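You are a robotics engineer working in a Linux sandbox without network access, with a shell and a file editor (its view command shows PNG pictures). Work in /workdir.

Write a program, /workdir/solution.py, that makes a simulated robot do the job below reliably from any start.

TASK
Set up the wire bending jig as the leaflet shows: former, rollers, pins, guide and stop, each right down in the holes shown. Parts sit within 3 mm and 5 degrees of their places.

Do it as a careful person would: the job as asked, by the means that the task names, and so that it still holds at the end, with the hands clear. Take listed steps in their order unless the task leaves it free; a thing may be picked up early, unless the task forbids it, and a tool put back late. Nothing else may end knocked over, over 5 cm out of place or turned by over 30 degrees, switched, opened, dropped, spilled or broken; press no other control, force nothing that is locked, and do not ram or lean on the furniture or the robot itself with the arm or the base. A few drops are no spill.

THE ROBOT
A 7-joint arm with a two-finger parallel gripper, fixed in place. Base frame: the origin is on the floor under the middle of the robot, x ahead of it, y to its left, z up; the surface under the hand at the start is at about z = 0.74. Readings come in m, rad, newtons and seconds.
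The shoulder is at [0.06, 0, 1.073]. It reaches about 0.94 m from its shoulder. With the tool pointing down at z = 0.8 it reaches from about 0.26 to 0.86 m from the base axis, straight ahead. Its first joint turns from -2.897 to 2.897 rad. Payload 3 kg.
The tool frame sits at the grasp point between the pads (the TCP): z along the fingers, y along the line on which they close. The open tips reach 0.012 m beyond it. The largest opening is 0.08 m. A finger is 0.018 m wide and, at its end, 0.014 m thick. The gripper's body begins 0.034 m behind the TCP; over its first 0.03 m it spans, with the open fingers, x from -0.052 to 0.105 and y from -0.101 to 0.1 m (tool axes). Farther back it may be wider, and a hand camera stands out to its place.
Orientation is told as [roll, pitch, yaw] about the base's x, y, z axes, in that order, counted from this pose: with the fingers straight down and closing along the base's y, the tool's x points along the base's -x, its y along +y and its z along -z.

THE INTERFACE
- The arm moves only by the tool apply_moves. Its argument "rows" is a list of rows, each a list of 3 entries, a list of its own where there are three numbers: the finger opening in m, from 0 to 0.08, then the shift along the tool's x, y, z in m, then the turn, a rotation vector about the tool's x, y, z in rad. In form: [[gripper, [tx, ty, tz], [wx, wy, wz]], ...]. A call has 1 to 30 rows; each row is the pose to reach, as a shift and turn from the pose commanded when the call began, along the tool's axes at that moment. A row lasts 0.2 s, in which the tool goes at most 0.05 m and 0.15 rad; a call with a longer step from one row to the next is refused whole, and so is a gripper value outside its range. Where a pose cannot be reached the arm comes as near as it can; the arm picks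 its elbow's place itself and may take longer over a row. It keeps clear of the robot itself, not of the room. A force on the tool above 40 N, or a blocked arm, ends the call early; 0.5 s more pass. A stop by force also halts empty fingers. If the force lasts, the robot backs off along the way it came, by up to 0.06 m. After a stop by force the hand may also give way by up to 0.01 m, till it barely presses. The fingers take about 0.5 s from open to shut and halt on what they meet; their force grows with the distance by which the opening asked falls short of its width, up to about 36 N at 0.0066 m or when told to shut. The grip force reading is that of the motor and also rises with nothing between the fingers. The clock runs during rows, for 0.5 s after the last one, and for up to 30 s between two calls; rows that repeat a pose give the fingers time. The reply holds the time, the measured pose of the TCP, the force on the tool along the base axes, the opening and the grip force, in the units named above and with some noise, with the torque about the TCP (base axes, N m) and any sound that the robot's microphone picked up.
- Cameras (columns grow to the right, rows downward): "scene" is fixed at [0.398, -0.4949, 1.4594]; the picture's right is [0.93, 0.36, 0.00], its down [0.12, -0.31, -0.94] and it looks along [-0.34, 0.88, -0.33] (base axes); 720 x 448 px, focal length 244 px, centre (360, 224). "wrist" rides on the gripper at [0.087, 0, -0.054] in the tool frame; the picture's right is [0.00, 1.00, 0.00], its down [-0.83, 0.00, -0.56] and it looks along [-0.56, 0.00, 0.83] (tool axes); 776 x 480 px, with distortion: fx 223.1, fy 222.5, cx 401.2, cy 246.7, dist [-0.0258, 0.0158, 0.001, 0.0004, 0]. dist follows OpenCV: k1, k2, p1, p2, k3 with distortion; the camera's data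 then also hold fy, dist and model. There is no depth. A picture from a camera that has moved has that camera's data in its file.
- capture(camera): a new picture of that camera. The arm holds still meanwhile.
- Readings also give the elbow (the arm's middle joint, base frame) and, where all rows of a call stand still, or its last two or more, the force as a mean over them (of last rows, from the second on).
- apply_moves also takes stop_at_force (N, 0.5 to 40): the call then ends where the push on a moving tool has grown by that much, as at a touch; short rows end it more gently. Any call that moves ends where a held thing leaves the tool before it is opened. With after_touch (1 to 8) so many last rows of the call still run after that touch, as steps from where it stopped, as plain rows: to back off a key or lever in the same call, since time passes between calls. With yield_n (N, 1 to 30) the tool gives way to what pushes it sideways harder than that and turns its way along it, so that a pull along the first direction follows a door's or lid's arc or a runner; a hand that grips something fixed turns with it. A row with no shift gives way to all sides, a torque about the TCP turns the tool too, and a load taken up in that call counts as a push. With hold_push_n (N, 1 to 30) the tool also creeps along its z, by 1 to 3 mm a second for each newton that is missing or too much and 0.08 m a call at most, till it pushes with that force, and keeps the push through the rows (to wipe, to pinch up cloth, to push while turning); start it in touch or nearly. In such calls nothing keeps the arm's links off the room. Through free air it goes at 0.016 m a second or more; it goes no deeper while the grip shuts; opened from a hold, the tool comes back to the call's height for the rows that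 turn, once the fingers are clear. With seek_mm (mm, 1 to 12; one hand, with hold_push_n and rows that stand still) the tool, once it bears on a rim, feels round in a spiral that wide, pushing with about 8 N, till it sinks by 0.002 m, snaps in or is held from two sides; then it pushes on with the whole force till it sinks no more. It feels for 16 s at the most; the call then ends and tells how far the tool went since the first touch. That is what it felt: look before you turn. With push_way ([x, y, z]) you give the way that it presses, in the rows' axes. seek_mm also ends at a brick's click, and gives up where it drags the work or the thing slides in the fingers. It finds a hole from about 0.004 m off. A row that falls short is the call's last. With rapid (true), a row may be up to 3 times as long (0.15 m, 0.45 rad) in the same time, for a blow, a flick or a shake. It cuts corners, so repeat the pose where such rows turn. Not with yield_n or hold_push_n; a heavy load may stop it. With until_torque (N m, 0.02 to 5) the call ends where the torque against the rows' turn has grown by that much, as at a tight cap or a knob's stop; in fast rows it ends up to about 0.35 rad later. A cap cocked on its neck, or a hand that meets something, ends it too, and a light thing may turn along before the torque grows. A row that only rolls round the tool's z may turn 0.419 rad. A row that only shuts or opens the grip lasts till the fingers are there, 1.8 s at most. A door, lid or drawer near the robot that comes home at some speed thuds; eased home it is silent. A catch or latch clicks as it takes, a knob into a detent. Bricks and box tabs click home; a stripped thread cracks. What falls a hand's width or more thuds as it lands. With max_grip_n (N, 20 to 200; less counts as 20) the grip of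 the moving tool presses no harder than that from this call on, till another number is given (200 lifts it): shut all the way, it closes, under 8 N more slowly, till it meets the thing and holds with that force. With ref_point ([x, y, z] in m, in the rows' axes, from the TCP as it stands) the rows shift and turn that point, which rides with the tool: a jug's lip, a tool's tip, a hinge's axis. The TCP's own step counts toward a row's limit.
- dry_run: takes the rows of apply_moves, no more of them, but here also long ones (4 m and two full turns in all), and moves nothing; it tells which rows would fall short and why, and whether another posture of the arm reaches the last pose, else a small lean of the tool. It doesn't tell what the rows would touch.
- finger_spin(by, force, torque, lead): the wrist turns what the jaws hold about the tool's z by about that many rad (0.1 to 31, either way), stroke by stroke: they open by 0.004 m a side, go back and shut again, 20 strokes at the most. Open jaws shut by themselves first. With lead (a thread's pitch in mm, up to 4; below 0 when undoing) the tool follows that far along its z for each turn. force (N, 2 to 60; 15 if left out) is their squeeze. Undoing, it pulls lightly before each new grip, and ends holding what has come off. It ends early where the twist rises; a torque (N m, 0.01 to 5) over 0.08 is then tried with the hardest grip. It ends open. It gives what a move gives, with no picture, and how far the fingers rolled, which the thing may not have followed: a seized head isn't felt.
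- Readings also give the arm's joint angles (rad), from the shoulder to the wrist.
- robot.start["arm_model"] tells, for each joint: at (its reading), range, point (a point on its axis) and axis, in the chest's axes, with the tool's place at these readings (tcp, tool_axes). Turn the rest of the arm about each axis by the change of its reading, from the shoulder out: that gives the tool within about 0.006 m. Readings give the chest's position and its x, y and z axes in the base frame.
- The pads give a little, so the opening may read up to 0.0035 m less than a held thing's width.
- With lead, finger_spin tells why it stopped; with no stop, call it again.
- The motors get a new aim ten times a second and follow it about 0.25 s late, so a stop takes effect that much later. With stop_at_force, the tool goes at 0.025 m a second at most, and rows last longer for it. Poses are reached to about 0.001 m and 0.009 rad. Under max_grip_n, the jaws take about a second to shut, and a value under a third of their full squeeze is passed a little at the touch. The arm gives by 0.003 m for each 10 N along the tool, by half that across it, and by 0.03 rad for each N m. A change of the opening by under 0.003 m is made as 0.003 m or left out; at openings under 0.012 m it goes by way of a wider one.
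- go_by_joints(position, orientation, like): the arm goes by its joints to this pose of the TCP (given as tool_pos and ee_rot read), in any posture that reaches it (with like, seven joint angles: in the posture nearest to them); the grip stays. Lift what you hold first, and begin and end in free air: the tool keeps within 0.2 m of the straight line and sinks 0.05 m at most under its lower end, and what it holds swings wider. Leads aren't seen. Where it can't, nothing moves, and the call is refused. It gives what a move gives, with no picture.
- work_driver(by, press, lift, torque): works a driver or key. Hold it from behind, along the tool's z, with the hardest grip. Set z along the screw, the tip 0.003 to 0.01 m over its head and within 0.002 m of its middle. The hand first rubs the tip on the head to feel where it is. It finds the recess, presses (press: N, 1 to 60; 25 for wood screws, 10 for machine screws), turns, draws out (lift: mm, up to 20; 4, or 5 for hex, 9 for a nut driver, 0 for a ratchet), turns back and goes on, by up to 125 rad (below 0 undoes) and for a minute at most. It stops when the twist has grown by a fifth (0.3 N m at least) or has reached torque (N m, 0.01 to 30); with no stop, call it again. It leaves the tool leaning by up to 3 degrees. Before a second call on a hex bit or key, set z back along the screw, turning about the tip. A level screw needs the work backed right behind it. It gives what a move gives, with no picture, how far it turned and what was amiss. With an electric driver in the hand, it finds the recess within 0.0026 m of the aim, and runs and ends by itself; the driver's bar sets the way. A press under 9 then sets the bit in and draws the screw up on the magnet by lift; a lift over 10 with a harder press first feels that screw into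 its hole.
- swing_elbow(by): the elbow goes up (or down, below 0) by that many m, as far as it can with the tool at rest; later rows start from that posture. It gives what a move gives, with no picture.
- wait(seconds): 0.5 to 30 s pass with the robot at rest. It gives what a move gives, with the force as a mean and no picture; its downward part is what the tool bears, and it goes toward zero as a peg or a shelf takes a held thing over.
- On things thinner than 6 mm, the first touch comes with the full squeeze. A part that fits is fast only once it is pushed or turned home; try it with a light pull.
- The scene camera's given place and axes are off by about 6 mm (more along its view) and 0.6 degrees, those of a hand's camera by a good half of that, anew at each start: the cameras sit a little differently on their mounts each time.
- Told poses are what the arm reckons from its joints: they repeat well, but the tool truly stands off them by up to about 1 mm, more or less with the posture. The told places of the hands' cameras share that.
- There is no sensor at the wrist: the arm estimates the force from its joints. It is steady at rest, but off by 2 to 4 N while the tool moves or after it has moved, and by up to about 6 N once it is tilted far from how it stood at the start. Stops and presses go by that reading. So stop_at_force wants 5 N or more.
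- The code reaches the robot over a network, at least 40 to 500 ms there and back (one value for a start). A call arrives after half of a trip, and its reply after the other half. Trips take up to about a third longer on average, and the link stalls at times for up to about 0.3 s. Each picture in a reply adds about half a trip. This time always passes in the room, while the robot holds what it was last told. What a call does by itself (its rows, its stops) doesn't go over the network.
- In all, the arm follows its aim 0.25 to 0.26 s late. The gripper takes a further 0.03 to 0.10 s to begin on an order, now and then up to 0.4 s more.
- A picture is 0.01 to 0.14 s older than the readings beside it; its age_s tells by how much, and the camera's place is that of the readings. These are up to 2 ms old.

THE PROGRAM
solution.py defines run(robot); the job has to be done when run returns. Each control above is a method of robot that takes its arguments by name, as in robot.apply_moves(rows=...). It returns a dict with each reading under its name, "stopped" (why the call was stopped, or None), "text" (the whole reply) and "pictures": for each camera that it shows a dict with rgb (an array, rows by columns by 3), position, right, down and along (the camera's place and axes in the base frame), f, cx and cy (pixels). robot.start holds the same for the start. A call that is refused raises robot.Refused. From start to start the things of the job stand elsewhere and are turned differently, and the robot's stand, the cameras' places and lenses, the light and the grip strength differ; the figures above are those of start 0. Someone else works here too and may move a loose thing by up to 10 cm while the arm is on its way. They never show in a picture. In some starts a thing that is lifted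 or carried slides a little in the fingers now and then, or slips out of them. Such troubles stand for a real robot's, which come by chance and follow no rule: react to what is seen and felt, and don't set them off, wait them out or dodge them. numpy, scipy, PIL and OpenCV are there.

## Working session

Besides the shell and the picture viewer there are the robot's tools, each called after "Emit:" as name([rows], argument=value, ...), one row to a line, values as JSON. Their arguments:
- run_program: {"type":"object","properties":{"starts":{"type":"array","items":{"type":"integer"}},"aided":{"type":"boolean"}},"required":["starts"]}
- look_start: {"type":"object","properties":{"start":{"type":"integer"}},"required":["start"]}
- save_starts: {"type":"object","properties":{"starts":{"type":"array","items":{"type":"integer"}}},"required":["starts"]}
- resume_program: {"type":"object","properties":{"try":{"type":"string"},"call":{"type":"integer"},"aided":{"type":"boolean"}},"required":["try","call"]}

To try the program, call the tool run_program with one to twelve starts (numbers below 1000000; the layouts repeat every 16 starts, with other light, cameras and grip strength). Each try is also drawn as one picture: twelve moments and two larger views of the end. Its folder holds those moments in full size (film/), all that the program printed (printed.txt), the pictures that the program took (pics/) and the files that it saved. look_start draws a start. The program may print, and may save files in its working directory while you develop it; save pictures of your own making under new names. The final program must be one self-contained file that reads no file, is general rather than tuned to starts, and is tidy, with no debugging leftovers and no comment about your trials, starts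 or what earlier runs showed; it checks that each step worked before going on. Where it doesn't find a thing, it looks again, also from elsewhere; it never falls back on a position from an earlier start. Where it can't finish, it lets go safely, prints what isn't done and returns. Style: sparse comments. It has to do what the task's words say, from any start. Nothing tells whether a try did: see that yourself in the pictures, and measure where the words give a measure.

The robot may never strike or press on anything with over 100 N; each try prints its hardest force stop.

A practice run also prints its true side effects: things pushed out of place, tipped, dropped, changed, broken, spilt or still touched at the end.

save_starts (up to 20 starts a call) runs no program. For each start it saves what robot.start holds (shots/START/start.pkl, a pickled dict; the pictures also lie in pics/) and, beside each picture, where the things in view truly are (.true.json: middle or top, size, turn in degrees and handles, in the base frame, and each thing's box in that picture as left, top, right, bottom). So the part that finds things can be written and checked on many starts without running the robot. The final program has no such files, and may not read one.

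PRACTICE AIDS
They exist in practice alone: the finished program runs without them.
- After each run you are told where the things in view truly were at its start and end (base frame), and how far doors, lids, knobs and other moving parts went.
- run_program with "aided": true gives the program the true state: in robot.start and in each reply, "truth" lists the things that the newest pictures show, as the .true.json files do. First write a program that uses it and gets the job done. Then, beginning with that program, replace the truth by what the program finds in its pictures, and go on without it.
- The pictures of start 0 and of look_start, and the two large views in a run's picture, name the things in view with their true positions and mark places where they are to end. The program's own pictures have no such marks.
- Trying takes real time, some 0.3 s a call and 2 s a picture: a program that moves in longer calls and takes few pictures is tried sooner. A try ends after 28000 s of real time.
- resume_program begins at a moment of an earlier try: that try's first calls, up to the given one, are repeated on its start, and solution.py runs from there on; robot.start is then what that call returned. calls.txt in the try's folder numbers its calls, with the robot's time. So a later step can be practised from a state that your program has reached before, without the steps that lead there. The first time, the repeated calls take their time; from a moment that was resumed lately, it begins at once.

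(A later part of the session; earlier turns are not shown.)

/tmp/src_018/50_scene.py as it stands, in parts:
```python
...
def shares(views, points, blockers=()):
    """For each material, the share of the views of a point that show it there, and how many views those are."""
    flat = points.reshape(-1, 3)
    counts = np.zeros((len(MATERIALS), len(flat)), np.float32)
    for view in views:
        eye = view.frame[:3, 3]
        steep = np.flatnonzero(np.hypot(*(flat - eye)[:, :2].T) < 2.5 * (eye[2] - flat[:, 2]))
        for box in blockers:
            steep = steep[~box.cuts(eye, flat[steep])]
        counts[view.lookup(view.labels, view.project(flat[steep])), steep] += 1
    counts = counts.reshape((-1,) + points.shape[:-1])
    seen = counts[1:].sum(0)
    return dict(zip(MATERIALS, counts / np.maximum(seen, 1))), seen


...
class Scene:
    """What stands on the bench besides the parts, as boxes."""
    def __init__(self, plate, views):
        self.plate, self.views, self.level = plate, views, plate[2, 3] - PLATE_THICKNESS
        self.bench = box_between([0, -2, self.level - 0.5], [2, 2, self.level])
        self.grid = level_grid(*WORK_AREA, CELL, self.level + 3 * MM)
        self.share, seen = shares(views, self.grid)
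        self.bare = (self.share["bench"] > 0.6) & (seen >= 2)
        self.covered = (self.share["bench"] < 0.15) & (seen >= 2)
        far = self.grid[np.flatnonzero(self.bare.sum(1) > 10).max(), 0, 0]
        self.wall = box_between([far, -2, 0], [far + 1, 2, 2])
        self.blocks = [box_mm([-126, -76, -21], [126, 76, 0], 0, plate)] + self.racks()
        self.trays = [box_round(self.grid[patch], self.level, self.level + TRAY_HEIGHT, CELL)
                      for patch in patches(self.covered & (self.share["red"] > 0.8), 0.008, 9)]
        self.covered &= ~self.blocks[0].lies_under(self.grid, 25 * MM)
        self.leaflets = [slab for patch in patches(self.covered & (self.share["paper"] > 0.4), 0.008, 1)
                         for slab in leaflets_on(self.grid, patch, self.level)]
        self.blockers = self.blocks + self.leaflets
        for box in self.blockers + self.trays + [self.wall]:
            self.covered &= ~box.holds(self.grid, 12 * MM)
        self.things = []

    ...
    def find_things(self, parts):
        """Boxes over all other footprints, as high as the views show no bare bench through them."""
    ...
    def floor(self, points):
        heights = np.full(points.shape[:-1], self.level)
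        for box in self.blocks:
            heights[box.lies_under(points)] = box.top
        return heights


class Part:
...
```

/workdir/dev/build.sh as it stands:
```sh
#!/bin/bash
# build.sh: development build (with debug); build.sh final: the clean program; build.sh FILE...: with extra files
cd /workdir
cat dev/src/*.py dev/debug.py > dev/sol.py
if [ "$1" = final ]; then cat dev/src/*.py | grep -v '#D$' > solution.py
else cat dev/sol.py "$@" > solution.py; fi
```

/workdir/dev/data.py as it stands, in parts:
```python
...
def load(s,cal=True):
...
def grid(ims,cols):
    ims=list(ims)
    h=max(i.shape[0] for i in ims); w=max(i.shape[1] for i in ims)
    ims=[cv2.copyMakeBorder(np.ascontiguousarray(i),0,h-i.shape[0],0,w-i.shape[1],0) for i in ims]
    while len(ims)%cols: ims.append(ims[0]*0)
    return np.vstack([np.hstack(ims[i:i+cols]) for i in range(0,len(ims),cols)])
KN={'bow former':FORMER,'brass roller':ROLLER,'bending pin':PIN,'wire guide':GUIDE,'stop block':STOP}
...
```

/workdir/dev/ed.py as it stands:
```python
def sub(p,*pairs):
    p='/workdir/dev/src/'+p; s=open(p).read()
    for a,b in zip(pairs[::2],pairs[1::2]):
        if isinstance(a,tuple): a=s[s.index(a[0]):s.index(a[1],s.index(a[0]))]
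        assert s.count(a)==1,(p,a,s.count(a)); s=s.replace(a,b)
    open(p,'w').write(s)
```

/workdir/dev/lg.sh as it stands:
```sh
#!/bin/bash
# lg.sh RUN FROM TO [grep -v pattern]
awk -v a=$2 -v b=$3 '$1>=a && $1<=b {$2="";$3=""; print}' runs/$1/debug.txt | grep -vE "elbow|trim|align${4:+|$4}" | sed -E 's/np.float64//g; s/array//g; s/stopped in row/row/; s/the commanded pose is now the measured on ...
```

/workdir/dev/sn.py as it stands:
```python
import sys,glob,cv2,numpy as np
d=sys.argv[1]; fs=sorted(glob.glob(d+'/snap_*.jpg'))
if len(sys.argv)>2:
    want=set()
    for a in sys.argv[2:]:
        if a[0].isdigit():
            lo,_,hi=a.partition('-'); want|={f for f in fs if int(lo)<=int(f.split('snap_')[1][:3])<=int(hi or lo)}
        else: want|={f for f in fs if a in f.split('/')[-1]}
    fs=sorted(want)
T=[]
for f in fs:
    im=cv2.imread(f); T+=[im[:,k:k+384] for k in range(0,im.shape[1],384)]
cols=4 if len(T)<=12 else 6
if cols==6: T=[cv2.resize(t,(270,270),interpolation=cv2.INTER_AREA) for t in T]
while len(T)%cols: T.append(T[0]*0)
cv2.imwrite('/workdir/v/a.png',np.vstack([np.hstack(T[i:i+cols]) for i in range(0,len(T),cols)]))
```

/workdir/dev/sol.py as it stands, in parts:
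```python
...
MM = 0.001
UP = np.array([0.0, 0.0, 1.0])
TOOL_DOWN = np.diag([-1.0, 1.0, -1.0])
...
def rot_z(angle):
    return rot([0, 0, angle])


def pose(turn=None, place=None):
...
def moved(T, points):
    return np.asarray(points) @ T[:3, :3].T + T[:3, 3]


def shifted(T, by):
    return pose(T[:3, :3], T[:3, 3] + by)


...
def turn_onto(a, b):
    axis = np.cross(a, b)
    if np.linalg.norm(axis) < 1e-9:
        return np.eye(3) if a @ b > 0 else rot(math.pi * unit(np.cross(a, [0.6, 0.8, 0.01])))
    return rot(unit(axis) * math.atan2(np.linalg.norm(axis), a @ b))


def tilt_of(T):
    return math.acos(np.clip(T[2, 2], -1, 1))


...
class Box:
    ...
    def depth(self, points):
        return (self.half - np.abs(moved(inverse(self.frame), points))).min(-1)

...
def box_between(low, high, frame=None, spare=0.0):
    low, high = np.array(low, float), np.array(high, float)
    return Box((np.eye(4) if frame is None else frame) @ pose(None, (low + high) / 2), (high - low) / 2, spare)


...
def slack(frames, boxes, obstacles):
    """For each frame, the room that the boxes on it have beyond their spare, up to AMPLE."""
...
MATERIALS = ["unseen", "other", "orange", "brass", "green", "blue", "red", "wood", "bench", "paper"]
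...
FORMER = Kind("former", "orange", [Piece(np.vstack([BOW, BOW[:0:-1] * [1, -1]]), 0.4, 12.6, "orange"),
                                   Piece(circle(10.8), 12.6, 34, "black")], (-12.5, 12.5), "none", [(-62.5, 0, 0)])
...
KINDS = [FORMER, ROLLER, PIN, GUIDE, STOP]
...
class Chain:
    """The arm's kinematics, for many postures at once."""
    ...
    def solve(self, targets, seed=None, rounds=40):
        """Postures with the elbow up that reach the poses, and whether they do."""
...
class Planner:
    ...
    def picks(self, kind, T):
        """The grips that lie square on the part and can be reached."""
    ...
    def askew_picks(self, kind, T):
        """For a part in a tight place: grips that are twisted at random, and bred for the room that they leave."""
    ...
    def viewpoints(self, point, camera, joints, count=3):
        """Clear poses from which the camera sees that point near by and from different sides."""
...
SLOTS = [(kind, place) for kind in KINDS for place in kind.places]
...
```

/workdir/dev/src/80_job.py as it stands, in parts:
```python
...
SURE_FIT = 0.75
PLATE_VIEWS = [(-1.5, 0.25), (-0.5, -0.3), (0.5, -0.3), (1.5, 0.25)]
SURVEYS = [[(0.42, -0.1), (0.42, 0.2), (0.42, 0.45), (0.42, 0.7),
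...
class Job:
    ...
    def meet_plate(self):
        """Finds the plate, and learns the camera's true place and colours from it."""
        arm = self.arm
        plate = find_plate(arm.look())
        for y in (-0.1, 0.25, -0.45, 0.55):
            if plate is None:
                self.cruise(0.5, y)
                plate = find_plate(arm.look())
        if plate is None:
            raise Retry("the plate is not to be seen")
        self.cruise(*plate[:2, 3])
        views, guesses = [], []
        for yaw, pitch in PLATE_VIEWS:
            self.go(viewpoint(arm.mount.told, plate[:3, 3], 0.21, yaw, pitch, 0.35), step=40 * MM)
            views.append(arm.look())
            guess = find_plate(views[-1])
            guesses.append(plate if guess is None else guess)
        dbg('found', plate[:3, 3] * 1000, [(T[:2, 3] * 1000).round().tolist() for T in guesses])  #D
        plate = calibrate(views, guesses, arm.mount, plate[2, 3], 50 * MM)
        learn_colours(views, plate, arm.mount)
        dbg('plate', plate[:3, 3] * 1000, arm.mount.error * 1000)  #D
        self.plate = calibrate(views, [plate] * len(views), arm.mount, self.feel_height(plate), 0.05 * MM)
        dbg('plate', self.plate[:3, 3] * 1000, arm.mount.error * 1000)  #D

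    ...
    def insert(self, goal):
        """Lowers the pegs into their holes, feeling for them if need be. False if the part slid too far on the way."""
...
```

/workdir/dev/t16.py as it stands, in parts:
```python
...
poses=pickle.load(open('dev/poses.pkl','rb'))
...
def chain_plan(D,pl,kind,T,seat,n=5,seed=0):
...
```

```bash
cd /workdir && cat > /tmp/e3.py <<'EOF'
import sys; sys.path.insert(0,'dev')
from ed import sub
sub('50_scene.py',
('        far = self.grid[np.flat','        self.blocks ='),
'''        near, far = np.flatnonzero(self.bare.sum(1) > 10)[[0, -1]]
        self.covered[:near + 5] = False
        self.wall = box_between([self.grid[far, 0, 0], -2, 0], [2, 2, 2])
''')
sub('80_job.py',
'[(-1.5, 0.25), (-0.5, -0.3), (0.5, -0.3), (1.5, 0.25)]','[(1.5, 0.25), (0.5, -0.3), (-0.5, -0.3), (-1.5, 0.25)]',
'''            guesses.append(plate if guess is None else guess)
''','''            plate = plate if guess is None else guess
            guesses.append(plate)
''')
EOF
python /tmp/e3.py && bash dev/build.sh; grep -n "does not go" runs/018_start{39,53}/debug.txt; W=190 dev/lg.sh 018_start53 60 330
```

```text
runs/018_start39/debug.txt:146: 646.8   49  746 RETRY the pin does not go into its holes
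runs/018_start53/debug.txt:34: 155.8   12  198 RETRY the former does not go into its holes
78.7 examine roller fit 0.51 (([578.819, -375.438, 753.054]), 'tilt 90.0')
96.8 examine former fit 0.86 (([768.626, 321.457, 755.044]), 'tilt 26.8')
96.8 PLAN former picks cost 0.34 (0, 24, 12.6, None, 21.6, 0) z [0.032 0.046 -0.998] goal [0.676 -0.126 0.76 ] tilt 0 True z [-0.5 0.003 -0.866]
104.7 last look agree 0.89 fit 0.92 [-0.243 0.02 -0.016]
110.9 closed None width 21.1/21.6 33.1 [-4.7, 0.6, -1.6] [0.152 0.086 -0.077]
113.5 hand score 2.23 fit 0.84 [-0.042 -0.081 -0.739] [0.001 0. 0.018] width 21.1
124.6 hand score 1.91 fit 0.73 [1.671 0.035 3.463] [0. -0.001 -0.066] width 20.9
130.0 hand score 1.81 fit 0.71 [0.084 -0.051 0.106] [0. 0. -0.004] width 20.9
135.0 off ((0.020284089544412572), (0.004875679018222412)) row 8: the force on the tool
135.0 insert former row 8: the force on [0.701 -0.559 12.73 ] [-2.6, 2.3, -2.0]
152.1 lag ((0.0033615472627942706), (0.03547314883008353)) [-0.326 0.942 0.23 1.297 -0.295 1.457 -3.257] t: 152.1 tool_pos: [0.6783, -0.1261, 0.8052] ee_rot: [-0.009, -0.532, -3.049] ft_forc
153.8 off ((0.0033481338085565877), (0.035063051649755116)) None
153.8 SEEK [3.001 -0.159 10.33 ] [-4.5, 4.4, 2.8] None
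155.8 hand score 1.77 fit 0.65 [-0.624 -0.015 -1.092] [0. -0.001 -0.025] width 20.9
155.8 RETRY the former does not go into its holes
162.2 off ((0.04638524176832798), (0.0811338148160919)) row 8: the held thing left th
168.5 off ((0.006489732256563406), (0.004007966424953322)) row 28: the force on the tool
188.7 lag ((0.0029095519633884587), (0.002)) [0.225 0.428 0.82 1.843 -0.363 1.03 1.192] t: 188.7 tool_pos: [0.4201, 0.512, 0.9971] ee_rot: [-0.002, 0.0, 0.0] ft_force: [-2.8, 0.6, 1.0] torqu
190.3 off ((0.00280181666500894), (0.002)) None
203.9 lag ((0.0025064063206783997), (0.004)) [-0.445 0.475 0.016 1.585 -0.01 1.08 -0.428] t: 203.9 tool_pos: [0.6809, -0.287, 1.002] ee_rot: [-0.004, 0.0, 0.0] ft_force: [-0.6, 1.4, -0.9] to
205.6 sight former [0.487 -0.261 0.762] fit 0.88
205.6 sight former [0.452 0.72 0.774] fit -1.12
205.6 sight former [0.48 -0.052 0.754] fit -0.81
205.6 sight roller [0.591 -0.381 0.756] fit 0.54
205.6 sight roller [0.796 0.121 0.762] fit 0.91
205.6 sight roller [0.657 0.037 0.756] fit 0.85
205.6 sight pin [0.615 0.106 0.777] fit 0.91
205.6 sight pin [0.566 0.003 0.772] fit 0.86
205.6 sight pin [0.638 -0.744 0.746] fit -0.13
205.6 sight guide [0.656 0.318 0.769] fit 0.90
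205.6 sight guide [0.668 0.344 0.746] fit 0.84
205.6 sight stop [0.493 -0.069 0.77 ] fit 0.92
205.6 survey [('stop', [0.493, -0.07, 0.768], 0), ('pin', [0.615, 0.107, 0.775], 0), ('roller', [0.797, 0.122, 0.77], 0), ('guide', [0.654, 0.32, 0.769], 0), ('former', [0.494, -0.267, 0.76]
231.7 examine former fit 0.94 (([491.822, -268.793, 754.835]), 'tilt 0.0')
231.7 PLAN former picks cost 0.02 (0, 24, 12.6, None, 21.6, 0) z [0. -0. -1.] goal [0.676 -0.126 0.76 ] tilt 0 True z [0. 0. -1.]
239.1 last look agree 0.82 fit 0.94 [-0.28 -0.185 -0.017]
245.1 closed None width 21.3/21.6 32.5 [-2.0, 0.7, -1.2] [0.457 0.275 -0.316]
247.8 hand score 2.63 fit 0.99 [0.011 -0.008 0.269] [-0. -0. 0.005] width 21.3
255.2 hand score 2.66 fit 0.98 [0.041 -0.075 2.531] [-0. -0. 0.07] width 21.1
260.7 hand score 2.73 fit 0.98 [0.018 -0.002 0.044] [-0. 0. 0.003] width 21.1
267.2 off ((0.008408850723714502), (0.004108269670167766)) row 16: the force on the tool
267.2 insert former row 16: the force o [0.05 0.07 -0.159] [-2.2, 2.8, -1.8]
270.9 sits former agree 0.76 fit 0.94 [-0.116 -0.095 -0.525] tilt 0.3
282.5 examine roller fit 0.94 (([658.374, 51.866, 760.6 ]), 'tilt 111.4')
282.5 PLAN roller picks cost 5.26 (0, 7, None, None, 30.6, 0.3) z [0. 0.024 -1. ] goal [0.474 0.258 0.755] tilt 90 False z [-0.296 -0.171 -0.94 ]
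289.1 last look agree 0.86 fit 0.93 [0.143 -0.302 -0.067]
295.3 closed None width 29.9/30.6 33.2 [-4.2, 1.6, 1.2] [0.598 0.424 -0.579]
297.9 hand score 2.80 fit 0.97 [-0.044 -0.013 0.084] [0. -0. -0.] width 29.9
310.8 off ((0.004381859218005094), (0.007181896882701087)) row 18: the force on the tool
310.8 laid [-0.171 -0.212 1.373] [-2.1, 0.4, 0.6]
```

```bash
cd /workdir && rm -f v/a.png; python dev/sn.py runs/018_start53 2-7; W=190 dev/lg.sh 018_start39 590 700
```

```text
596.5 last look agree 0.93 fit 0.98 [-0.436 0.035 0.011]
602.5 closed None width 13.9/14.6 23.1 [1.2, 0.4, 2.5] [0.178 -0.304 0.281]
605.2 hand score 2.19 fit 0.92 [2.151 0.133 -1.861] [0.001 0. 0.001] width 13.9
619.1 hand score 2.22 fit 0.87 [-0.751 0.081 0.751] [0.001 0. 0. ] width 13.9
624.2 off ((0.019289649328234248), (0.004251569812171249)) row 9: the force on the tool
624.2 insert pin row 9: the force on [0.525 0.365 11.015] [0.4, -1.2, 3.1]
641.5 lag ((0.004729693436154209), (0.01746423816445206)) [-0.126 0.819 0.035 1.548 -0.093 1.466 -3.208] t: 641.5 tool_pos: [0.6071, -0.0665, 0.7972] ee_rot: [-0.005, -0.692, -3.123] ft_forc
643.1 off ((0.005009990019950152), (0.018895496736603474)) None
643.1 SEEK [-0.475 -3.735 8.315] [2.4, 0.7, 9.4] None
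645.2 lag ((0.004170131892398655), (0.002623558493066287)) [-0.129 0.773 0.038 1.566 -0.096 1.494 -3.208] t: 645.2 tool_pos: [0.6052, -0.0677, 0.8185] ee_rot: [-0.002, -0.695, -3.124] ft_for
646.8 off ((0.004239103678845365), (0.002623558493066287)) None
646.8 hand score 2.12 fit 0.89 [-1.769 0.015 -2.105] [0. -0. -0.] width 13.9
646.8 RETRY the pin does not go into its holes
663.0 lag ((0.0029332272784805776), (0.004863039568276189)) [0.637 0.78 0.227 1.709 -0.232 1.372 -3.122] t: 663.0 tool_pos: [0.4174, 0.3737, 0.7773] ee_rot: [-0.002, -0.691, -2.175] ft_force
664.6 off ((0.0030373306187643587), (0.004463457966321455)) None
664.6 laid [2.118 1.09 -1.115] [0.1, -2.0, 5.9]
695.8 lag ((0.002699629409944887), (0.0061668444050968114)) [0.815 0.682 0.04 1.257 -0.023 1.204 0.857] t: 695.8 tool_pos: [0.5521, 0.5513, 0.9981] ee_rot: [0.002, 0.003, -0.005] ft_force: [
```

View /workdir/v/a.png

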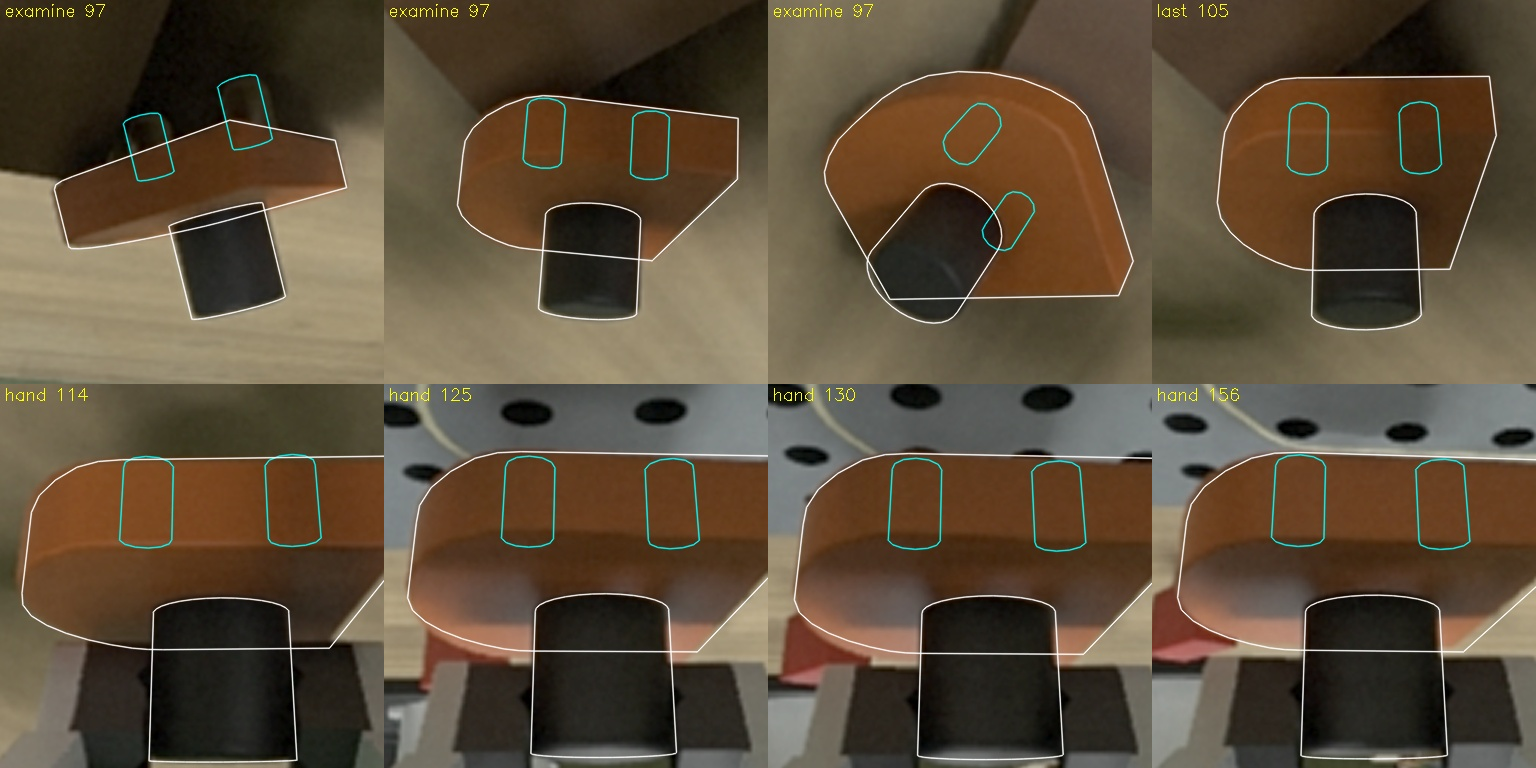

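```bash
cd /workdir && cat dev/t16.py; for d in runs/01[78]_start*; do grep -h RETRY $d/debug.txt | cut -c18-75 | sed -E 's/row [0-9]+/row/'; done | sort | uniq -c | sort -rn
```

```text
from data import *
poses=pickle.load(open('dev/poses.pkl','rb'))
np.set_printoptions(precision=2)
def lean(T): return '%2.0f(%+.0f,cam%+.1f)'%(np.degrees(math.acos(-T[2,2].clip(-1,1))),np.degrees(math.atan2(-T[1,2],-T[0,2])),T[2,0])
def chain_plan(D,pl,kind,T,seat,n=5,seed=0):
    o=[]; chance=np.random.default_rng(seed)
    for k in range(n):
        t0=time.time(); tag=''
        w=pl.transfer(kind,pl.picks(kind,T),seat,REGRIP_COST*(1+k))
        if not w: w=pl.transfer(kind,pl.askew_picks(kind,T),seat,REGRIP_COST*(1+k)); tag='ASKEW '
        if not w: o.append('NONE t%.0f %.0fs'%(np.degrees(tilt_of(T)),time.time()-t0)); return o,False
        direct=np.linalg.norm(w.goal[:3,3]-seat[:3,3])<1e-4
        G=w.goal@inverse(w.pick.hold)
        o.append(tag+'t%.0f c%.2f w%.0f+%.0f %s r%.1f ask%.0f -> %s %s %.1fs'%(np.degrees(tilt_of(T)),w.cost,w.pick.handle.width,w.pick.opening*1000-w.pick.handle.width,lean(w.pick.tool),1000*slack(w.pick.tool,hand_boxes(w.pick.opening),pl.obstacles)[0],np.degrees(apart(kind.nearest_alike(T,w.pick.tool@w.pick.hold),w.pick.tool@w.pick.hold)[1]),'seat' if direct else ('hole%s'%np.round(moved(inverse(D['plate']),w.goal[:3,3])[:2]*1000) if w.seats else 'bench%s t%.0f'%(np.round(w.goal[:2,3],2),np.degrees(tilt_of(w.goal)))),lean(G),time.time()-t0))
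        T=w.goal
        if direct: return o,True
    return o,False
if __name__=='__main__':
  for s in map(int,sys.argv[1:]):
    D=load(s); vs=D['views']['survey']+D['views']['cal']; sc=Scene(D['plate'],vs); ch=Chain(D['start'])
    parts=[Part(KN[t['name']],poses[s,k]) for k,t in enumerate(D['parts'])]
    if s==31: parts[0].T=pose(None,np.array(D['parts'][0]['centre'])-[0,0,0.0085])
    sc.find_things(parts); done=[]; print('==',s)
    for kind in KINDS:
        for place in kind.places:
            p=[p for p in parts if p.kind is kind and p not in done][0]; seat=D['plate']@place
            F=levelled(kind,p.T); p.T=p.T if F is None else F
            pl=Planner(ch,sc,[q for q in parts if q is not p],np.random.default_rng(0))
            o,ok=chain_plan(D,pl,kind,p.T,seat); p.T=seat
            done.append(p)
            if len(o)>1 or not ok or 'ASKEW' in o[0]: print('  ',kind.name,' | '.join(o),flush=True)
     30 RETRY no stop is to be seen
     23 RETRY there is no clear way
     14 RETRY the arm fell short
     14 RETRY stopped in row: the held thing left the tool; the 
      5 RETRY stopped in row: the held thing left the tool; the
      4 RETRY no roller is to be seen
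      2 RETRY too few of the plate's holes are in view
      2 RETRY the pin is not where it was
      1 RETRY the stop is not where it was
      1 RETRY the pin is not in the fingers as it should be
      1 RETRY the pin does not go into its holes
      1 RETRY the pin cannot be reached
      1 RETRY the former is not in the fingers as it should be
      1 RETRY the former does not go into its place
      1 RETRY the former does not go into its holes
      1 RETRY the fingers did not shut well on the stop
      1 RETRY stopped in row: the force on the tool passed its l
```

```bash
cd /workdir && grep -c "RETRY the arm fell" runs/01[78]_start*/debug.txt | grep -v ":0"; grep -B3 "RETRY the arm fell" runs/017_start33/debug.txt | cut -c1-210 | head -24; grep -B4 "pin cannot be reached" runs/01[78]_start*/debug.txt | cut -c1-220; grep -l "no roller is to" runs/01[78]_start*/debug.txt
```

```text
runs/017_start33/debug.txt:14
  19.1    1   29 RETRY too few of the plate's holes are in view
  21.0    2   33    lag (np.float64(0.0878439525522389), np.float64(0.0)) [-0.309  1.236  0.091  0.456 -0.187  1.777 -0.332] t: 21.0 tool_pos: [0.7587, -0.2276, 0.9122] ee_rot: [0.013, 0.339, 0.061] ft_force: [
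  22.6    2   34    off (np.float64(0.08784520476383442), np.float64(0.0)) the arm fell short
  22.6    2   34 RETRY the arm fell short
  23.8    2   37    lag (np.float64(0.0685058391671834), np.float64(0.004999998799999404)) [-0.302  1.199  0.063  0.473 -0.159  1.791 -0.339] t: 23.8 tool_pos: [0.7578, -0.2273, 0.9315] ee_rot: [0.01, 0.335, 0.
  25.3    2   37    off (np.float64(0.0684077480991737), np.float64(0.004999998799999404)) the arm fell short
  25.3    2   37 RETRY the arm fell short
  26.4    2   41    lag (np.float64(0.055723424158965654), np.float64(0.002236067902964224)) [-0.3    1.183  0.059  0.471 -0.157  1.81  -0.34 ] t: 26.4 tool_pos: [0.7562, -0.2266, 0.9443] ee_rot: [0.011, 0.337,
  28.1    2   42    off (np.float64(0.05572620568457893), np.float64(0.002236067902964224)) the arm fell short
  28.1    2   42 RETRY the arm fell short
  29.1    2   45    lag (np.float64(0.045424772976868026), np.float64(0.002000000000000027)) [-0.298  1.169  0.056  0.468 -0.152  1.826 -0.344] t: 29.1 tool_pos: [0.7546, -0.2266, 0.9546] ee_rot: [0.011, 0.335,
  30.7    2   46    off (np.float64(0.04532162839086875), np.float64(0.002000000000000027)) the arm fell short
  30.7    2   46 RETRY the arm fell short
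  31.8    3   50    lag (np.float64(0.03552815784698101), np.float64(0.003211120775636032)) [-0.297  1.185  0.054  0.412 -0.154  1.862 -0.349] t: 31.8 tool_pos: [0.7533, -0.2264, 0.9645] ee_rot: [0.01, 0.333, 0
  33.4    3   51    off (np.float64(0.03512847847544783), np.float64(0.002000000000000063)) the arm fell short
  33.4    3   51 RETRY the arm fell short
  34.5    3   54    lag (np.float64(0.026134651327308744), np.float64(0.0)) [-0.295  1.155  0.049  0.442 -0.148  1.862 -0.349] t: 34.5 tool_pos: [0.7524, -0.2254, 0.9739] ee_rot: [0.011, 0.333, 0.061] ft_force:
  36.1    3   55    off (np.float64(0.026327552108010337), np.float64(0.0)) the arm fell short
  36.1    3   55 RETRY the arm fell short
  37.2    3   60    lag (np.float64(0.018189557443764263), np.float64(0.0)) [-0.295  1.133  0.045  0.464 -0.143  1.862 -0.349] t: 37.2 tool_pos: [0.7508, -0.2249, 0.9819] ee_rot: [0.011, 0.333, 0.061] ft_force:
  38.8    3   60    off (np.float64(0.017978320277489794), np.float64(0.0)) the arm fell short
  38.8    3   60 RETRY the arm fell short
  57.6    4   87 RETRY too few of the plate's holes are in view
  59.5    4   91    lag (np.float64(0.11541612028762416), np.float64(0.005145759720950157)) [-0.283  1.244 -0.005  0.508 -0.094  1.723 -0.29 ] t: 59.5 tool_pos: [0.7583, -0.2271, 0.8846] ee_rot: [-0.002, 0.349,
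runs/017_start42/debug.txt- 607.9   46  794    sight guide [0.66  0.404 0.775] fit 0.96
runs/017_start42/debug.txt- 607.9   46  794    sight stop [0.809 0.274 0.767] fit 0.92
runs/017_start42/debug.txt- 607.9   46  795 survey [('guide', [0.661, 0.405, 0.771], 0), ('stop', [0.808, 0.274, 0.767], 0), ('pin', [0.582, 0.004, 0.747], 90)]
runs/017_start42/debug.txt- 628.8   47  816 examine pin fit 0.95 (array([596.6  ,  12.659, 747.667]), 'tilt 90.0')
runs/017_start42/debug.txt: 628.8   55  824 RETRY the pin cannot be reached
runs/017_start33/debug.txt
```

```bash
cd /workdir && cat > /tmp/e4.py <<'EOF'
import sys; sys.path.insert(0,'dev')
from ed import sub
sub('50_scene.py','counts.reshape((-1,) + points.shape[:-1])','counts.reshape(len(MATERIALS), *points.shape[:-1])')
EOF
python /tmp/e4.py; bash dev/build.sh; cat > dev/w6.py <<'EOF'
# random resting poses anywhere in the job area: can the planner bring them home?
from t16 import *
from scipy.spatial import ConvexHull
def rests(kind):
    H=ConvexHull(kind.corners); out=[]
    com=kind.middle if kind is not FORMER else np.array([-0.002,0,0.009])
    for eq,simplex in zip(H.equations,H.simplices):
        n=eq[:3]; foot=com-n*(n@com+eq[3])
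        if (H.equations[:,:3]@foot+H.equations[:,3]).max()<1e-6 and all(n@m<0.999 for m in out): out.append(n)
    return out
seed=int(sys.argv[1]); rng=np.random.default_rng(seed); fails=0; n=0
for s in map(int,sys.argv[2:]):
    D=load(s); vs=D['views']['survey']+D['views']['cal']; sc=Scene(D['plate'],vs); ch=Chain(D['start'])
    base=[Part(KN[t['name']],poses[s,k]) for k,t in enumerate(D['parts'])]; sc.find_things(base)
    for trial in range(14):
        slot=rng.integers(7); kind=SLOTS[slot][0]
        others=[Part(k,D['plate']@pl) for k,pl in SLOTS[:slot]]+[p for p in base if KINDS.index(p.kind)>KINDS.index(kind)]
        pl=Planner(ch,sc,others,rng); R=rests(kind)
        tilts={}
        for nrm in R: tilts.setdefault(round(nrm[2],1),[]).append(nrm)
        while True:
            grp=list(tilts.values())[rng.integers(len(tilts))]; nrm=grp[rng.integers(len(grp))]
            Rm=rot_z(rng.uniform(0,6.3))@turn_onto(nrm,-UP)
            xy=D['plate'][:3,3]+[rng.normal(0,0.1),rng.uniform(-0.2,0.4),0]
            T=pose(Rm,xy-Rm@kind.middle); pts=moved(T,kind.skin); T[2,3]+=sc.floor(xy[None])[0]-pts[:,2].min()
            if slack(shifted(T,MM*UP),kind.boxes,pl.obstacles[1:])[0]>-2.2*MM: break
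        t0=time.time(); tools=pl.viewpoints(xy*[1,1,0]+moved(T,kind.middle)*UP,D['mount'].told,np.array([0,0.5,0,1.8,0,0.85,0]))
        o,ok=chain_plan(D,pl,kind,T,D['plate']@SLOTS[slot][1]); n+=1; fails+=not ok
        if not ok or len(tools)<3 or len(o)>2: print(s,'OK ' if ok else 'FAIL',kind.name,'views',len(tools),'rel',(xy-D['plate'][:3,3])[:2],'abs',xy[:2],'z %.3f'%sc.floor(xy[None])[0],' | '.join(x[:14]+x[x.find('->'):][:9] for x in o),'%.0fs'%(time.time()-t0),flush=True)
print('fails',fails,'of',n)
EOF
(timeout 560 python dev/w6.py 1 16 18 20 22 24 26 > /tmp/f1.txt 2>&1 &  timeout 560 python dev/w6.py 2 17 19 21 23 25 27 > /tmp/f2.txt 2>&1; wait); cat /tmp/f1.txt /tmp/f2.txt
```

```text
16 OK  guide views 3 rel [-0.16 -0.16] abs [ 0.46 -0.2 ] z 0.743 t180 c6.89 w19-> bench[ | t90 c4.40 w19+-> hole[- | t0 c0.33 w43+1-> seat   4s
16 OK  pin views 3 rel [ 0.07 -0.09] abs [ 0.7  -0.12] z 0.763 t180 c6.34 w15-> bench[ | t115 c10.15 w1-> bench[ | t90 c5.72 w15+-> hole[- | t0 c0.12 w15+1-> seat   9s
16 OK  guide views 3 rel [0.03 0.23] abs [0.65 0.19] z 0.743 t180 c7.11 w19-> bench[ | t90 c4.32 w19+-> hole[- | t0 c0.33 w43+1-> seat   5s
16 OK  roller views 3 rel [0.02 0.28] abs [0.65 0.25] z 0.761 t180 c5.93 w31-> bench[ | t110 c9.75 w31-> bench[ | t90 c5.51 w16+-> hole[- | t0 c0.12 w16+1-> seat   11s
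16 OK  pin views 3 rel [-0.12 -0.16] abs [ 0.51 -0.2 ] z 0.743 t180 c6.80 w15-> bench[ | t115 c10.01 w1-> bench[ | t90 c5.59 w15+-> hole[1 | t0 c0.18 w15+1-> seat   9s
18 FAIL former views 3 rel [-0.15  0.02] abs [ 0.47 -0.27] z 0.740 NONE t133 2ss 3s
18 OK  roller views 3 rel [0.05 0.09] abs [ 0.67 -0.2 ] z 0.760 t180 c6.07 w31-> bench[ | t110 c9.55 w31-> bench[ | t90 c1.52 w16+-> seat 7 5s
18 OK  guide views 3 rel [-0.14  0.04] abs [ 0.48 -0.25] z 0.740 t180 c6.86 w19-> bench[ | t90 c4.51 w19+-> hole[- | t0 c0.33 w43+1-> seat   4s
18 FAIL roller views 3 rel [ 0.04 -0.11] abs [ 0.66 -0.4 ] z 0.760 NONE t111 2ss 2s
18 OK  roller views 3 rel [-0.15 -0.1 ] abs [ 0.47 -0.39] z 0.740 t180 c5.93 w31-> bench[ | t110 c9.55 w31-> bench[ | t90 c1.52 w16+-> seat 7 5s
18 OK  guide views 3 rel [-0.11 -0.05] abs [ 0.51 -0.34] z 0.740 t180 c6.89 w43-> bench[ | t110 c9.97 w43-> bench[ | t90 c8.07 w43+-> bench[ | t0 c0.15 w43+1-> seat   5s
20 OK  stop views 3 rel [-0.04  0.18] abs [0.68 0.09] z 0.741 t180 c6.93 w43-> bench[ | t110 c9.97 w43-> bench[ | t90 c7.77 w43+-> bench[ | t0 c0.25 w43+1-> seat   6s
20 OK  stop views 3 rel [0.1  0.36] abs [0.82 0.28] z 0.759 t90 c5.66 w43+-> bench[ | t90 c5.59 w43+-> bench[ | t0 c0.24 w43+1-> seat   6s
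20 OK  roller views 3 rel [-0.17 -0.12] abs [ 0.55 -0.21] z 0.741 t180 c5.94 w31-> bench[ | t110 c9.59 w31-> bench[ | t90 c1.72 w16+-> seat 6 4s
20 OK  pin views 3 rel [-0.09 -0.14] abs [ 0.64 -0.23] z 0.741 t180 c6.67 w15-> bench[ | t115 c10.01 w1-> bench[ | t90 c1.69 w15+-> seat 4 4s
20 FAIL roller views 3 rel [ 0.13 -0.2 ] abs [ 0.86 -0.29] z 0.741 NONE t111 1ss 1s
22 OK  pin views 3 rel [0.03 0.29] abs [0.66 0.2 ] z 0.760 t180 c6.21 w15-> bench[ | t115 c10.13 w1-> bench[ | t90 c5.46 w15+-> hole[- | t0 c0.12 w15+1-> seat   9s
22 OK  guide views 3 rel [-0.01  0.34] abs [0.61 0.25] z 0.760 t180 c6.48 w43-> bench[ | t90 c5.80 w43+-> bench[ | t0 c0.14 w43+1-> seat   4s
22 OK  former views 3 rel [0.07 0.19] abs [0.69 0.1 ] z 0.742 t141 c9.88 w52-> bench[ | t90 c3.57 w22+-> hole[- | t0 c0.05 w22+1-> seat   5s
22 OK  roller views 3 rel [0.03 0.3 ] abs [0.65 0.21] z 0.760 t180 c5.92 w31-> bench[ | t110 c9.62 w31-> bench[ | t90 c5.29 w16+-> hole[- | t0 c0.12 w16+1-> seat   10s
24 OK  pin views 3 rel [-0.1   0.04] abs [ 0.52 -0.15] z 0.742 t90 c5.91 w15+-> bench[ | t90 c4.54 w15+-> hole[- | t0 c0.11 w15+1-> seat   7s
24 OK  pin views 3 rel [0.12 0.23] abs [0.74 0.04] z 0.742 t180 c6.20 w15-> bench[ | t115 c10.14 w1-> bench[ | t90 c5.74 w15+-> hole[- | t0 c0.11 w15+1-> seat   8s
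24 OK  guide views 3 rel [-0.05  0.12] abs [ 0.58 -0.07] z 0.763 t90 c5.66 w43+-> bench[ | t90 c5.57 w43+-> bench[ | t0 c0.13 w43+1-> seat   5s
24 OK  roller views 3 rel [0.07 0.21] abs [0.69 0.02] z 0.742 t180 c6.01 w31-> bench[ | t110 c9.74 w31-> bench[ | t90 c5.23 w16+-> hole[- | t0 c0.12 w16+1-> seat   8s
26 FAIL stop views 0 rel [ 0.34 -0.12] abs [ 1.01 -0.16] z 0.742 NONE t90 1ss 1s
26 OK  pin views 3 rel [0.05 0.35] abs [0.73 0.31] z 0.760 t180 c6.20 w15-> bench[ | t115 c10.15 w1-> bench[ | t90 c5.49 w15+-> hole[- | t0 c0.12 w15+1-> seat   10s
26 OK  pin views 3 rel [ 0.12 -0.07] abs [ 0.79 -0.11] z 0.742 t180 c6.79 w15-> bench[ | t115 c10.17 w1-> bench[ | t90 c5.49 w15+-> hole[- | t0 c0.12 w15+1-> seat   10s
26 FAIL former views 3 rel [-0.02  0.14] abs [0.65 0.1 ] z 0.742 NONE t180 1ss 1s
fails 5 of 84
17 OK  roller views 3 rel [0.03 0.19] abs [ 0.7  -0.04] z 0.741 t180 c5.93 w31-> bench[ | t110 c9.64 w31-> bench[ | t90 c1.46 w16+-> seat 6 4s
17 OK  roller views 3 rel [0.02 0.33] abs [0.69 0.1 ] z 0.759 t111 c5.04 w31-> bench[ | t90 c4.00 w16+-> hole[- | t0 c0.13 w16+1-> seat   10s
17 OK  stop views 3 rel [-0.16 -0.14] abs [ 0.51 -0.37] z 0.741 t90 c5.89 w43+-> bench[ | t90 c6.09 w43+-> bench[ | t0 c0.25 w43+1-> seat   5s
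17 OK  pin views 3 rel [-0.03 -0.08] abs [ 0.65 -0.32] z 0.762 t180 c6.32 w15-> bench[ | t115 c10.00 w1-> bench[ | t90 c5.36 w15+-> hole[- | t0 c0.12 w15+1-> seat   9s
17 FAIL guide views 3 rel [ 0.14 -0.17] abs [ 0.82 -0.41] z 0.741 NONE t90 1ss 1s
17 OK  roller views 3 rel [0.09 0.36] abs [0.77 0.12] z 0.759 t180 c5.92 w31-> bench[ | t110 c9.64 w31-> bench[ | t90 c5.06 w16+-> hole[- | t0 c0.13 w16+1-> seat   13s
19 OK  stop views 3 rel [-0.13  0.18] abs [0.49 0.09] z 0.742 t180 c6.87 w43-> bench[ | t110 c9.95 w43-> bench[ | t90 c7.66 w43+-> bench[ | t0 c0.24 w43+1-> seat   9s
19 OK  stop views 3 rel [-0.15  0.34] abs [0.48 0.25] z 0.742 t180 c6.91 w19-> bench[ | t90 c4.46 w19+-> hole[- | t0 c0.43 w43+1-> seat   5s
19 OK  roller views 3 rel [0.17 0.36] abs [0.8  0.27] z 0.742 t180 c6.02 w31-> bench[ | t110 c9.61 w31-> bench[ | t90 c1.69 w16+-> seat 7 4s
19 OK  guide views 3 rel [0.06 0.18] abs [0.68 0.09] z 0.742 t180 c6.76 w19-> bench[ | t90 c4.46 w19+-> hole[- | t0 c0.33 w43+1-> seat   4s
19 OK  former views 3 rel [-0.02 -0.08] abs [ 0.61 -0.17] z 0.762 t117 c7.38 w65-> bench[ | t90 c4.72 w22+-> hole[- | t0 c0.00 w22+1-> seat   6s
19 FAIL roller views 3 rel [ 0.15 -0.13] abs [ 0.78 -0.22] z 0.742 NONE t180 1ss 1s
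19 OK  stop views 3 rel [-0.12  0.1 ] abs [0.5  0.01] z 0.742 t90 c4.95 w19+-> bench[ | t90 c3.99 w19+-> hole[  | t0 c0.40 w43+1-> seat   5s
19 OK  pin views 3 rel [0.08 0.38] abs [0.7  0.29] z 0.742 t180 c6.52 w15-> bench[ | t115 c10.16 w1-> bench[ | t90 c5.46 w15+-> hole[- | t0 c0.12 w15+1-> seat   7s
19 OK  roller views 3 rel [-0.   -0.05] abs [ 0.62 -0.14] z 0.762 t180 c5.93 w31-> bench[ | t110 c9.55 w31-> bench[ | t90 c5.29 w16+-> hole[- | t0 c0.12 w16+1-> seat   11s
19 OK  guide views 3 rel [0.1  0.31] abs [0.73 0.22] z 0.760 t180 c6.36 w19-> bench[ | t90 c4.36 w19+-> hole[- | t0 c0.33 w43+1-> seat   4s
21 OK  former views 3 rel [0.03 0.31] abs [0.7  0.12] z 0.760 t141 c9.51 w52-> bench[ | t90 c3.64 w22+-> hole[- | t0 c0.05 w22+1-> seat   6s
21 FAIL former views 3 rel [ 0.07 -0.11] abs [ 0.75 -0.29] z 0.762 NONE t180 1ss 1s
21 FAIL roller views 3 rel [0.09 0.13] abs [ 0.77 -0.06] z 0.742 NONE t111 1ss 2s
21 FAIL guide views 3 rel [0.12 0.06] abs [ 0.8  -0.13] z 0.742 NONE t90 5ss 6s
21 OK  guide views 3 rel [0.08 0.24] abs [0.75 0.05] z 0.742 t180 c6.99 w43-> bench[ | t110 c9.97 w43-> bench[ | t90 c8.05 w43+-> bench[ | t0 c0.15 w43+1-> seat   6s
21 FAIL former views 3 rel [-0.12  0.25] abs [0.55 0.06] z 0.742 NONE t117 1ss 1s
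21 FAIL stop views 3 rel [0.06 0.24] abs [0.73 0.05] z 0.742 NONE t90 1ss 2s
23 FAIL pin views 3 rel [ 0.16 -0.04] abs [ 0.79 -0.08] z 0.742 NONE t90 3ss 4s
23 FAIL former views 3 rel [0.1 0.2] abs [0.72 0.16] z 0.742 NONE t90 2ss 2s
23 OK  roller views 3 rel [-0.11  0.05] abs [0.51 0.01] z 0.742 t111 c5.12 w31-> bench[ | t90 c4.31 w16+-> hole[- | t0 c0.12 w16+1-> seat   7s
23 OK  roller views 3 rel [-0.14  0.12] abs [0.48 0.08] z 0.742 t180 c5.99 w31-> bench[ | t110 c9.65 w31-> bench[ | t90 c1.91 w16+-> seat 7 5s
25 OK  guide views 3 rel [-0.11 -0.08] abs [ 0.56 -0.22] z 0.741 t180 c6.82 w43-> bench[ | t110 c9.97 w43-> bench[ | t90 c8.18 w43+-> bench[ | t0 c0.18 w43+1-> seat   5s
25 FAIL stop views 3 rel [-0.01 -0.08] abs [ 0.66 -0.22] z 0.762 NONE t180 1ss 1s
25 OK  roller views 3 rel [-0.11 -0.11] abs [ 0.56 -0.25] z 0.741 t180 c5.99 w31-> bench[ | t110 c9.66 w31-> bench[ | t90 c1.56 w16+-> seat 6 4s
25 FAIL pin views 3 rel [ 0.07 -0.18] abs [ 0.74 -0.32] z 0.741 NONE t180 1ss 1s
25 OK  roller views 3 rel [ 0.1  -0.03] abs [ 0.77 -0.17] z 0.741 t180 c6.06 w31-> bench[ | t110 c9.66 w31-> bench[ | t90 c2.59 w16+-> seat 6 3s
25 OK  former views 3 rel [-0.05  0.03] abs [ 0.62 -0.11] z 0.762 t141 c8.27 w65-> bench[ | t90 c5.08 w22+-> hole[- | t0 c0.01 w22+1-> seat   5s
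25 OK  guide views 3 rel [0.13 0.2 ] abs [0.81 0.06] z 0.741 t90 c5.58 w19+-> bench[ | t90 c3.97 w19+-> hole[  | t0 c0.26 w43+1-> seat   5s
27 FAIL guide views 3 rel [ 0.15 -0.06] abs [ 0.77 -0.24] z 0.742 NONE t180 1ss 2s
27 OK  roller views 3 rel [-0.11  0.06] abs [ 0.52 -0.13] z 0.742 t180 c6.04 w31-> bench[ | t110 c9.63 w31-> bench[ | t90 c1.57 w16+-> seat 7 4s
27 OK  roller views 3 rel [-0.2   0.26] abs [0.43 0.08] z 0.742 t180 c6.03 w31-> bench[ | t110 c9.55 w31-> bench[ | t90 c5.09 w16+-> hole[- | t0 c0.12 w16+1-> seat   10s
27 OK  roller views 3 rel [0.02 0.25] abs [0.64 0.06] z 0.742 t180 c6.09 w31-> bench[ | t110 c9.52 w31-> bench[ | t90 c5.17 w16+-> hole[- | t0 c0.12 w16+1-> seat   11s
27 OK  roller views 3 rel [ 0.09 -0.16] abs [ 0.72 -0.35] z 0.742 t180 c6.24 w31-> bench[ | t110 c9.55 w31-> bench[ | t90 c1.49 w16+-> seat 7 3s
fails 12 of 84
```

```bash
cd /workdir && python - <<'EOF'
s=open('dev/w6.py').read()
s=s.replace("        if not ok or len(tools)<3 or len(o)>2:","        if not ok: FAILS.append((s,slot,T)); pickle.dump(FAILS,open(f'/tmp/fails_{seed}.pkl','wb'))\n        if not ok:").replace("fails=0;","fails=0; FAILS=[];")
open('dev/w6.py','w').write(s)
EOF
(timeout 570 python dev/w6.py 1 16 18 20 22 24 26 28 30 > /tmp/f1.txt 2>&1 &  timeout 570 python dev/w6.py 2 17 19 21 23 25 27 29 31 > /tmp/f2.txt 2>&1; wait); cat /tmp/f1.txt /tmp/f2.txt | wc -l
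```

```text
24
```

```bash
cd /workdir && cat > dev/w7.py <<'EOF'
from t16 import *
def cases():
    last=None
    for f in sorted(glob.glob('/tmp/fails_*.pkl')):
        for s,slot,T in pickle.load(open(f,'rb')):
            if s!=last:
                D=load(s); vs=D['views']['survey']+D['views']['cal']; sc=Scene(D['plate'],vs); ch=Chain(D['start'])
                base=[Part(KN[t['name']],poses[s,k]) for k,t in enumerate(D['parts'])]; sc.find_things(base); last=s
            kind=SLOTS[slot][0]
            others=[Part(k,D['plate']@pl) for k,pl in SLOTS[:slot]]+[p for p in base if KINDS.index(p.kind)>KINDS.index(kind)]
            yield s,D,sc,Planner(ch,sc,others,np.random.default_rng(0)),kind,T,D['plate']@SLOTS[slot][1]
if __name__=='__main__':
  for s,D,sc,pl,kind,T,seat in cases():
    c=moved(T,kind.middle)
    near={n:'%.0f'%(1000*min([max(-b.depth(moved(T,kind.skin)).max(),0) for b in B]+[1])) for n,B in dict(plate=sc.blocks[:1],rack=sc.blocks[1:],leaf=sc.leaflets,thing=sc.things,part=[b for p in pl.others for b in p.boxes]).items()}
    P=pl.picks(kind,T); A=pl.askew_picks(kind,T)
    print(s,kind.name,'t%.0f'%np.degrees(tilt_of(T)),'r %.2f'%np.hypot(*c[:2]),(c-D['plate'][:3,3]),{k:v for k,v in near.items() if int(v)<70},'picks',len(P),len(A),'down ok',pl.chain.solve(pose(TOOL_DOWN,c))[1][0],flush=True)
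EOF
python dev/w7.py
```

```text
18 former t133 r 0.54 [-0.15  0.02  0.  ] {'plate': '45'} picks 36 0 down ok True
18 roller t111 r 0.78 [ 0.04 -0.11  0.01] {'plate': '0', 'thing': '14'} picks 0 0 down ok True
20 roller t111 r 0.90 [ 0.13 -0.2  -0.01] {'plate': '49', 'leaf': '19', 'thing': '35'} picks 0 0 down ok False
26 stop t90 r 1.02 [ 0.34 -0.12 -0.01] {'leaf': '64'} picks 0 0 down ok False
26 former t180 r 0.66 [-0.02  0.14  0.01] {'plate': '1', 'part': '31'} picks 0 0 down ok True
28 roller t111 r 0.78 [ 0.15  0.1  -0.01] {'plate': '57', 'leaf': '17'} picks 0 0 down ok True
17 guide t90 r 0.91 [ 0.14 -0.17  0.  ] {'plate': '40', 'leaf': '16', 'thing': '55'} picks 0 0 down ok False
19 roller t180 r 0.81 [ 0.15 -0.13 -0.  ] {'plate': '63', 'leaf': '13'} picks 0 0 down ok True
21 former t180 r 0.80 [ 0.07 -0.11  0.03] {'plate': '0', 'leaf': '68', 'thing': '19'} picks 8 0 down ok True
21 roller t111 r 0.77 [ 0.09  0.13 -0.01] {'plate': '5', 'leaf': '46', 'part': '44'} picks 0 0 down ok True
21 guide t90 r 0.81 [0.12 0.06 0.  ] {'plate': '36', 'leaf': '21', 'part': '42'} picks 0 0 down ok True
21 former t117 r 0.56 [-0.12  0.25  0.01] {'rack': '2', 'part': '16'} picks 0 0 down ok True
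21 stop t90 r 0.73 [ 0.06  0.24 -0.01] {'rack': '10'} picks 0 0 down ok True
23 pin t90 r 0.79 [ 0.16 -0.04 -0.01] {} picks 0 0 down ok True
23 former t90 r 0.74 [0.1  0.2  0.01] {'plate': '54', 'rack': '45', 'leaf': '38', 'part': '56'} picks 82 0 down ok True
25 stop t180 r 0.70 [-0.01 -0.08  0.01] {'plate': '0', 'thing': '69', 'part': '7'} picks 0 0 down ok True
25 pin t180 r 0.81 [ 0.07 -0.18 -0.  ] {'plate': '47', 'thing': '2'} picks 0 0 down ok True
27 guide t180 r 0.81 [ 0.15 -0.06 -0.01] {'plate': '46', 'leaf': '15', 'part': '65'} picks 2 0 down ok True
29 former t180 r 0.85 [ 0.15 -0.1   0.01] {'plate': '46', 'leaf': '65'} picks 20 0 down ok True
29 guide t90 r 0.95 [ 0.27 -0.   -0.01] {'leaf': '30'} picks 0 0 down ok False
31 former t180 r 0.85 [ 0.11 -0.14  0.01] {'plate': '8', 'leaf': '44', 'thing': '20'} picks 0 0 down ok True
31 roller t0 r 0.91 [ 0.15 -0.19  0.01] {'plate': '59', 'leaf': '13', 'thing': '49'} picks 0 9 down ok False
```

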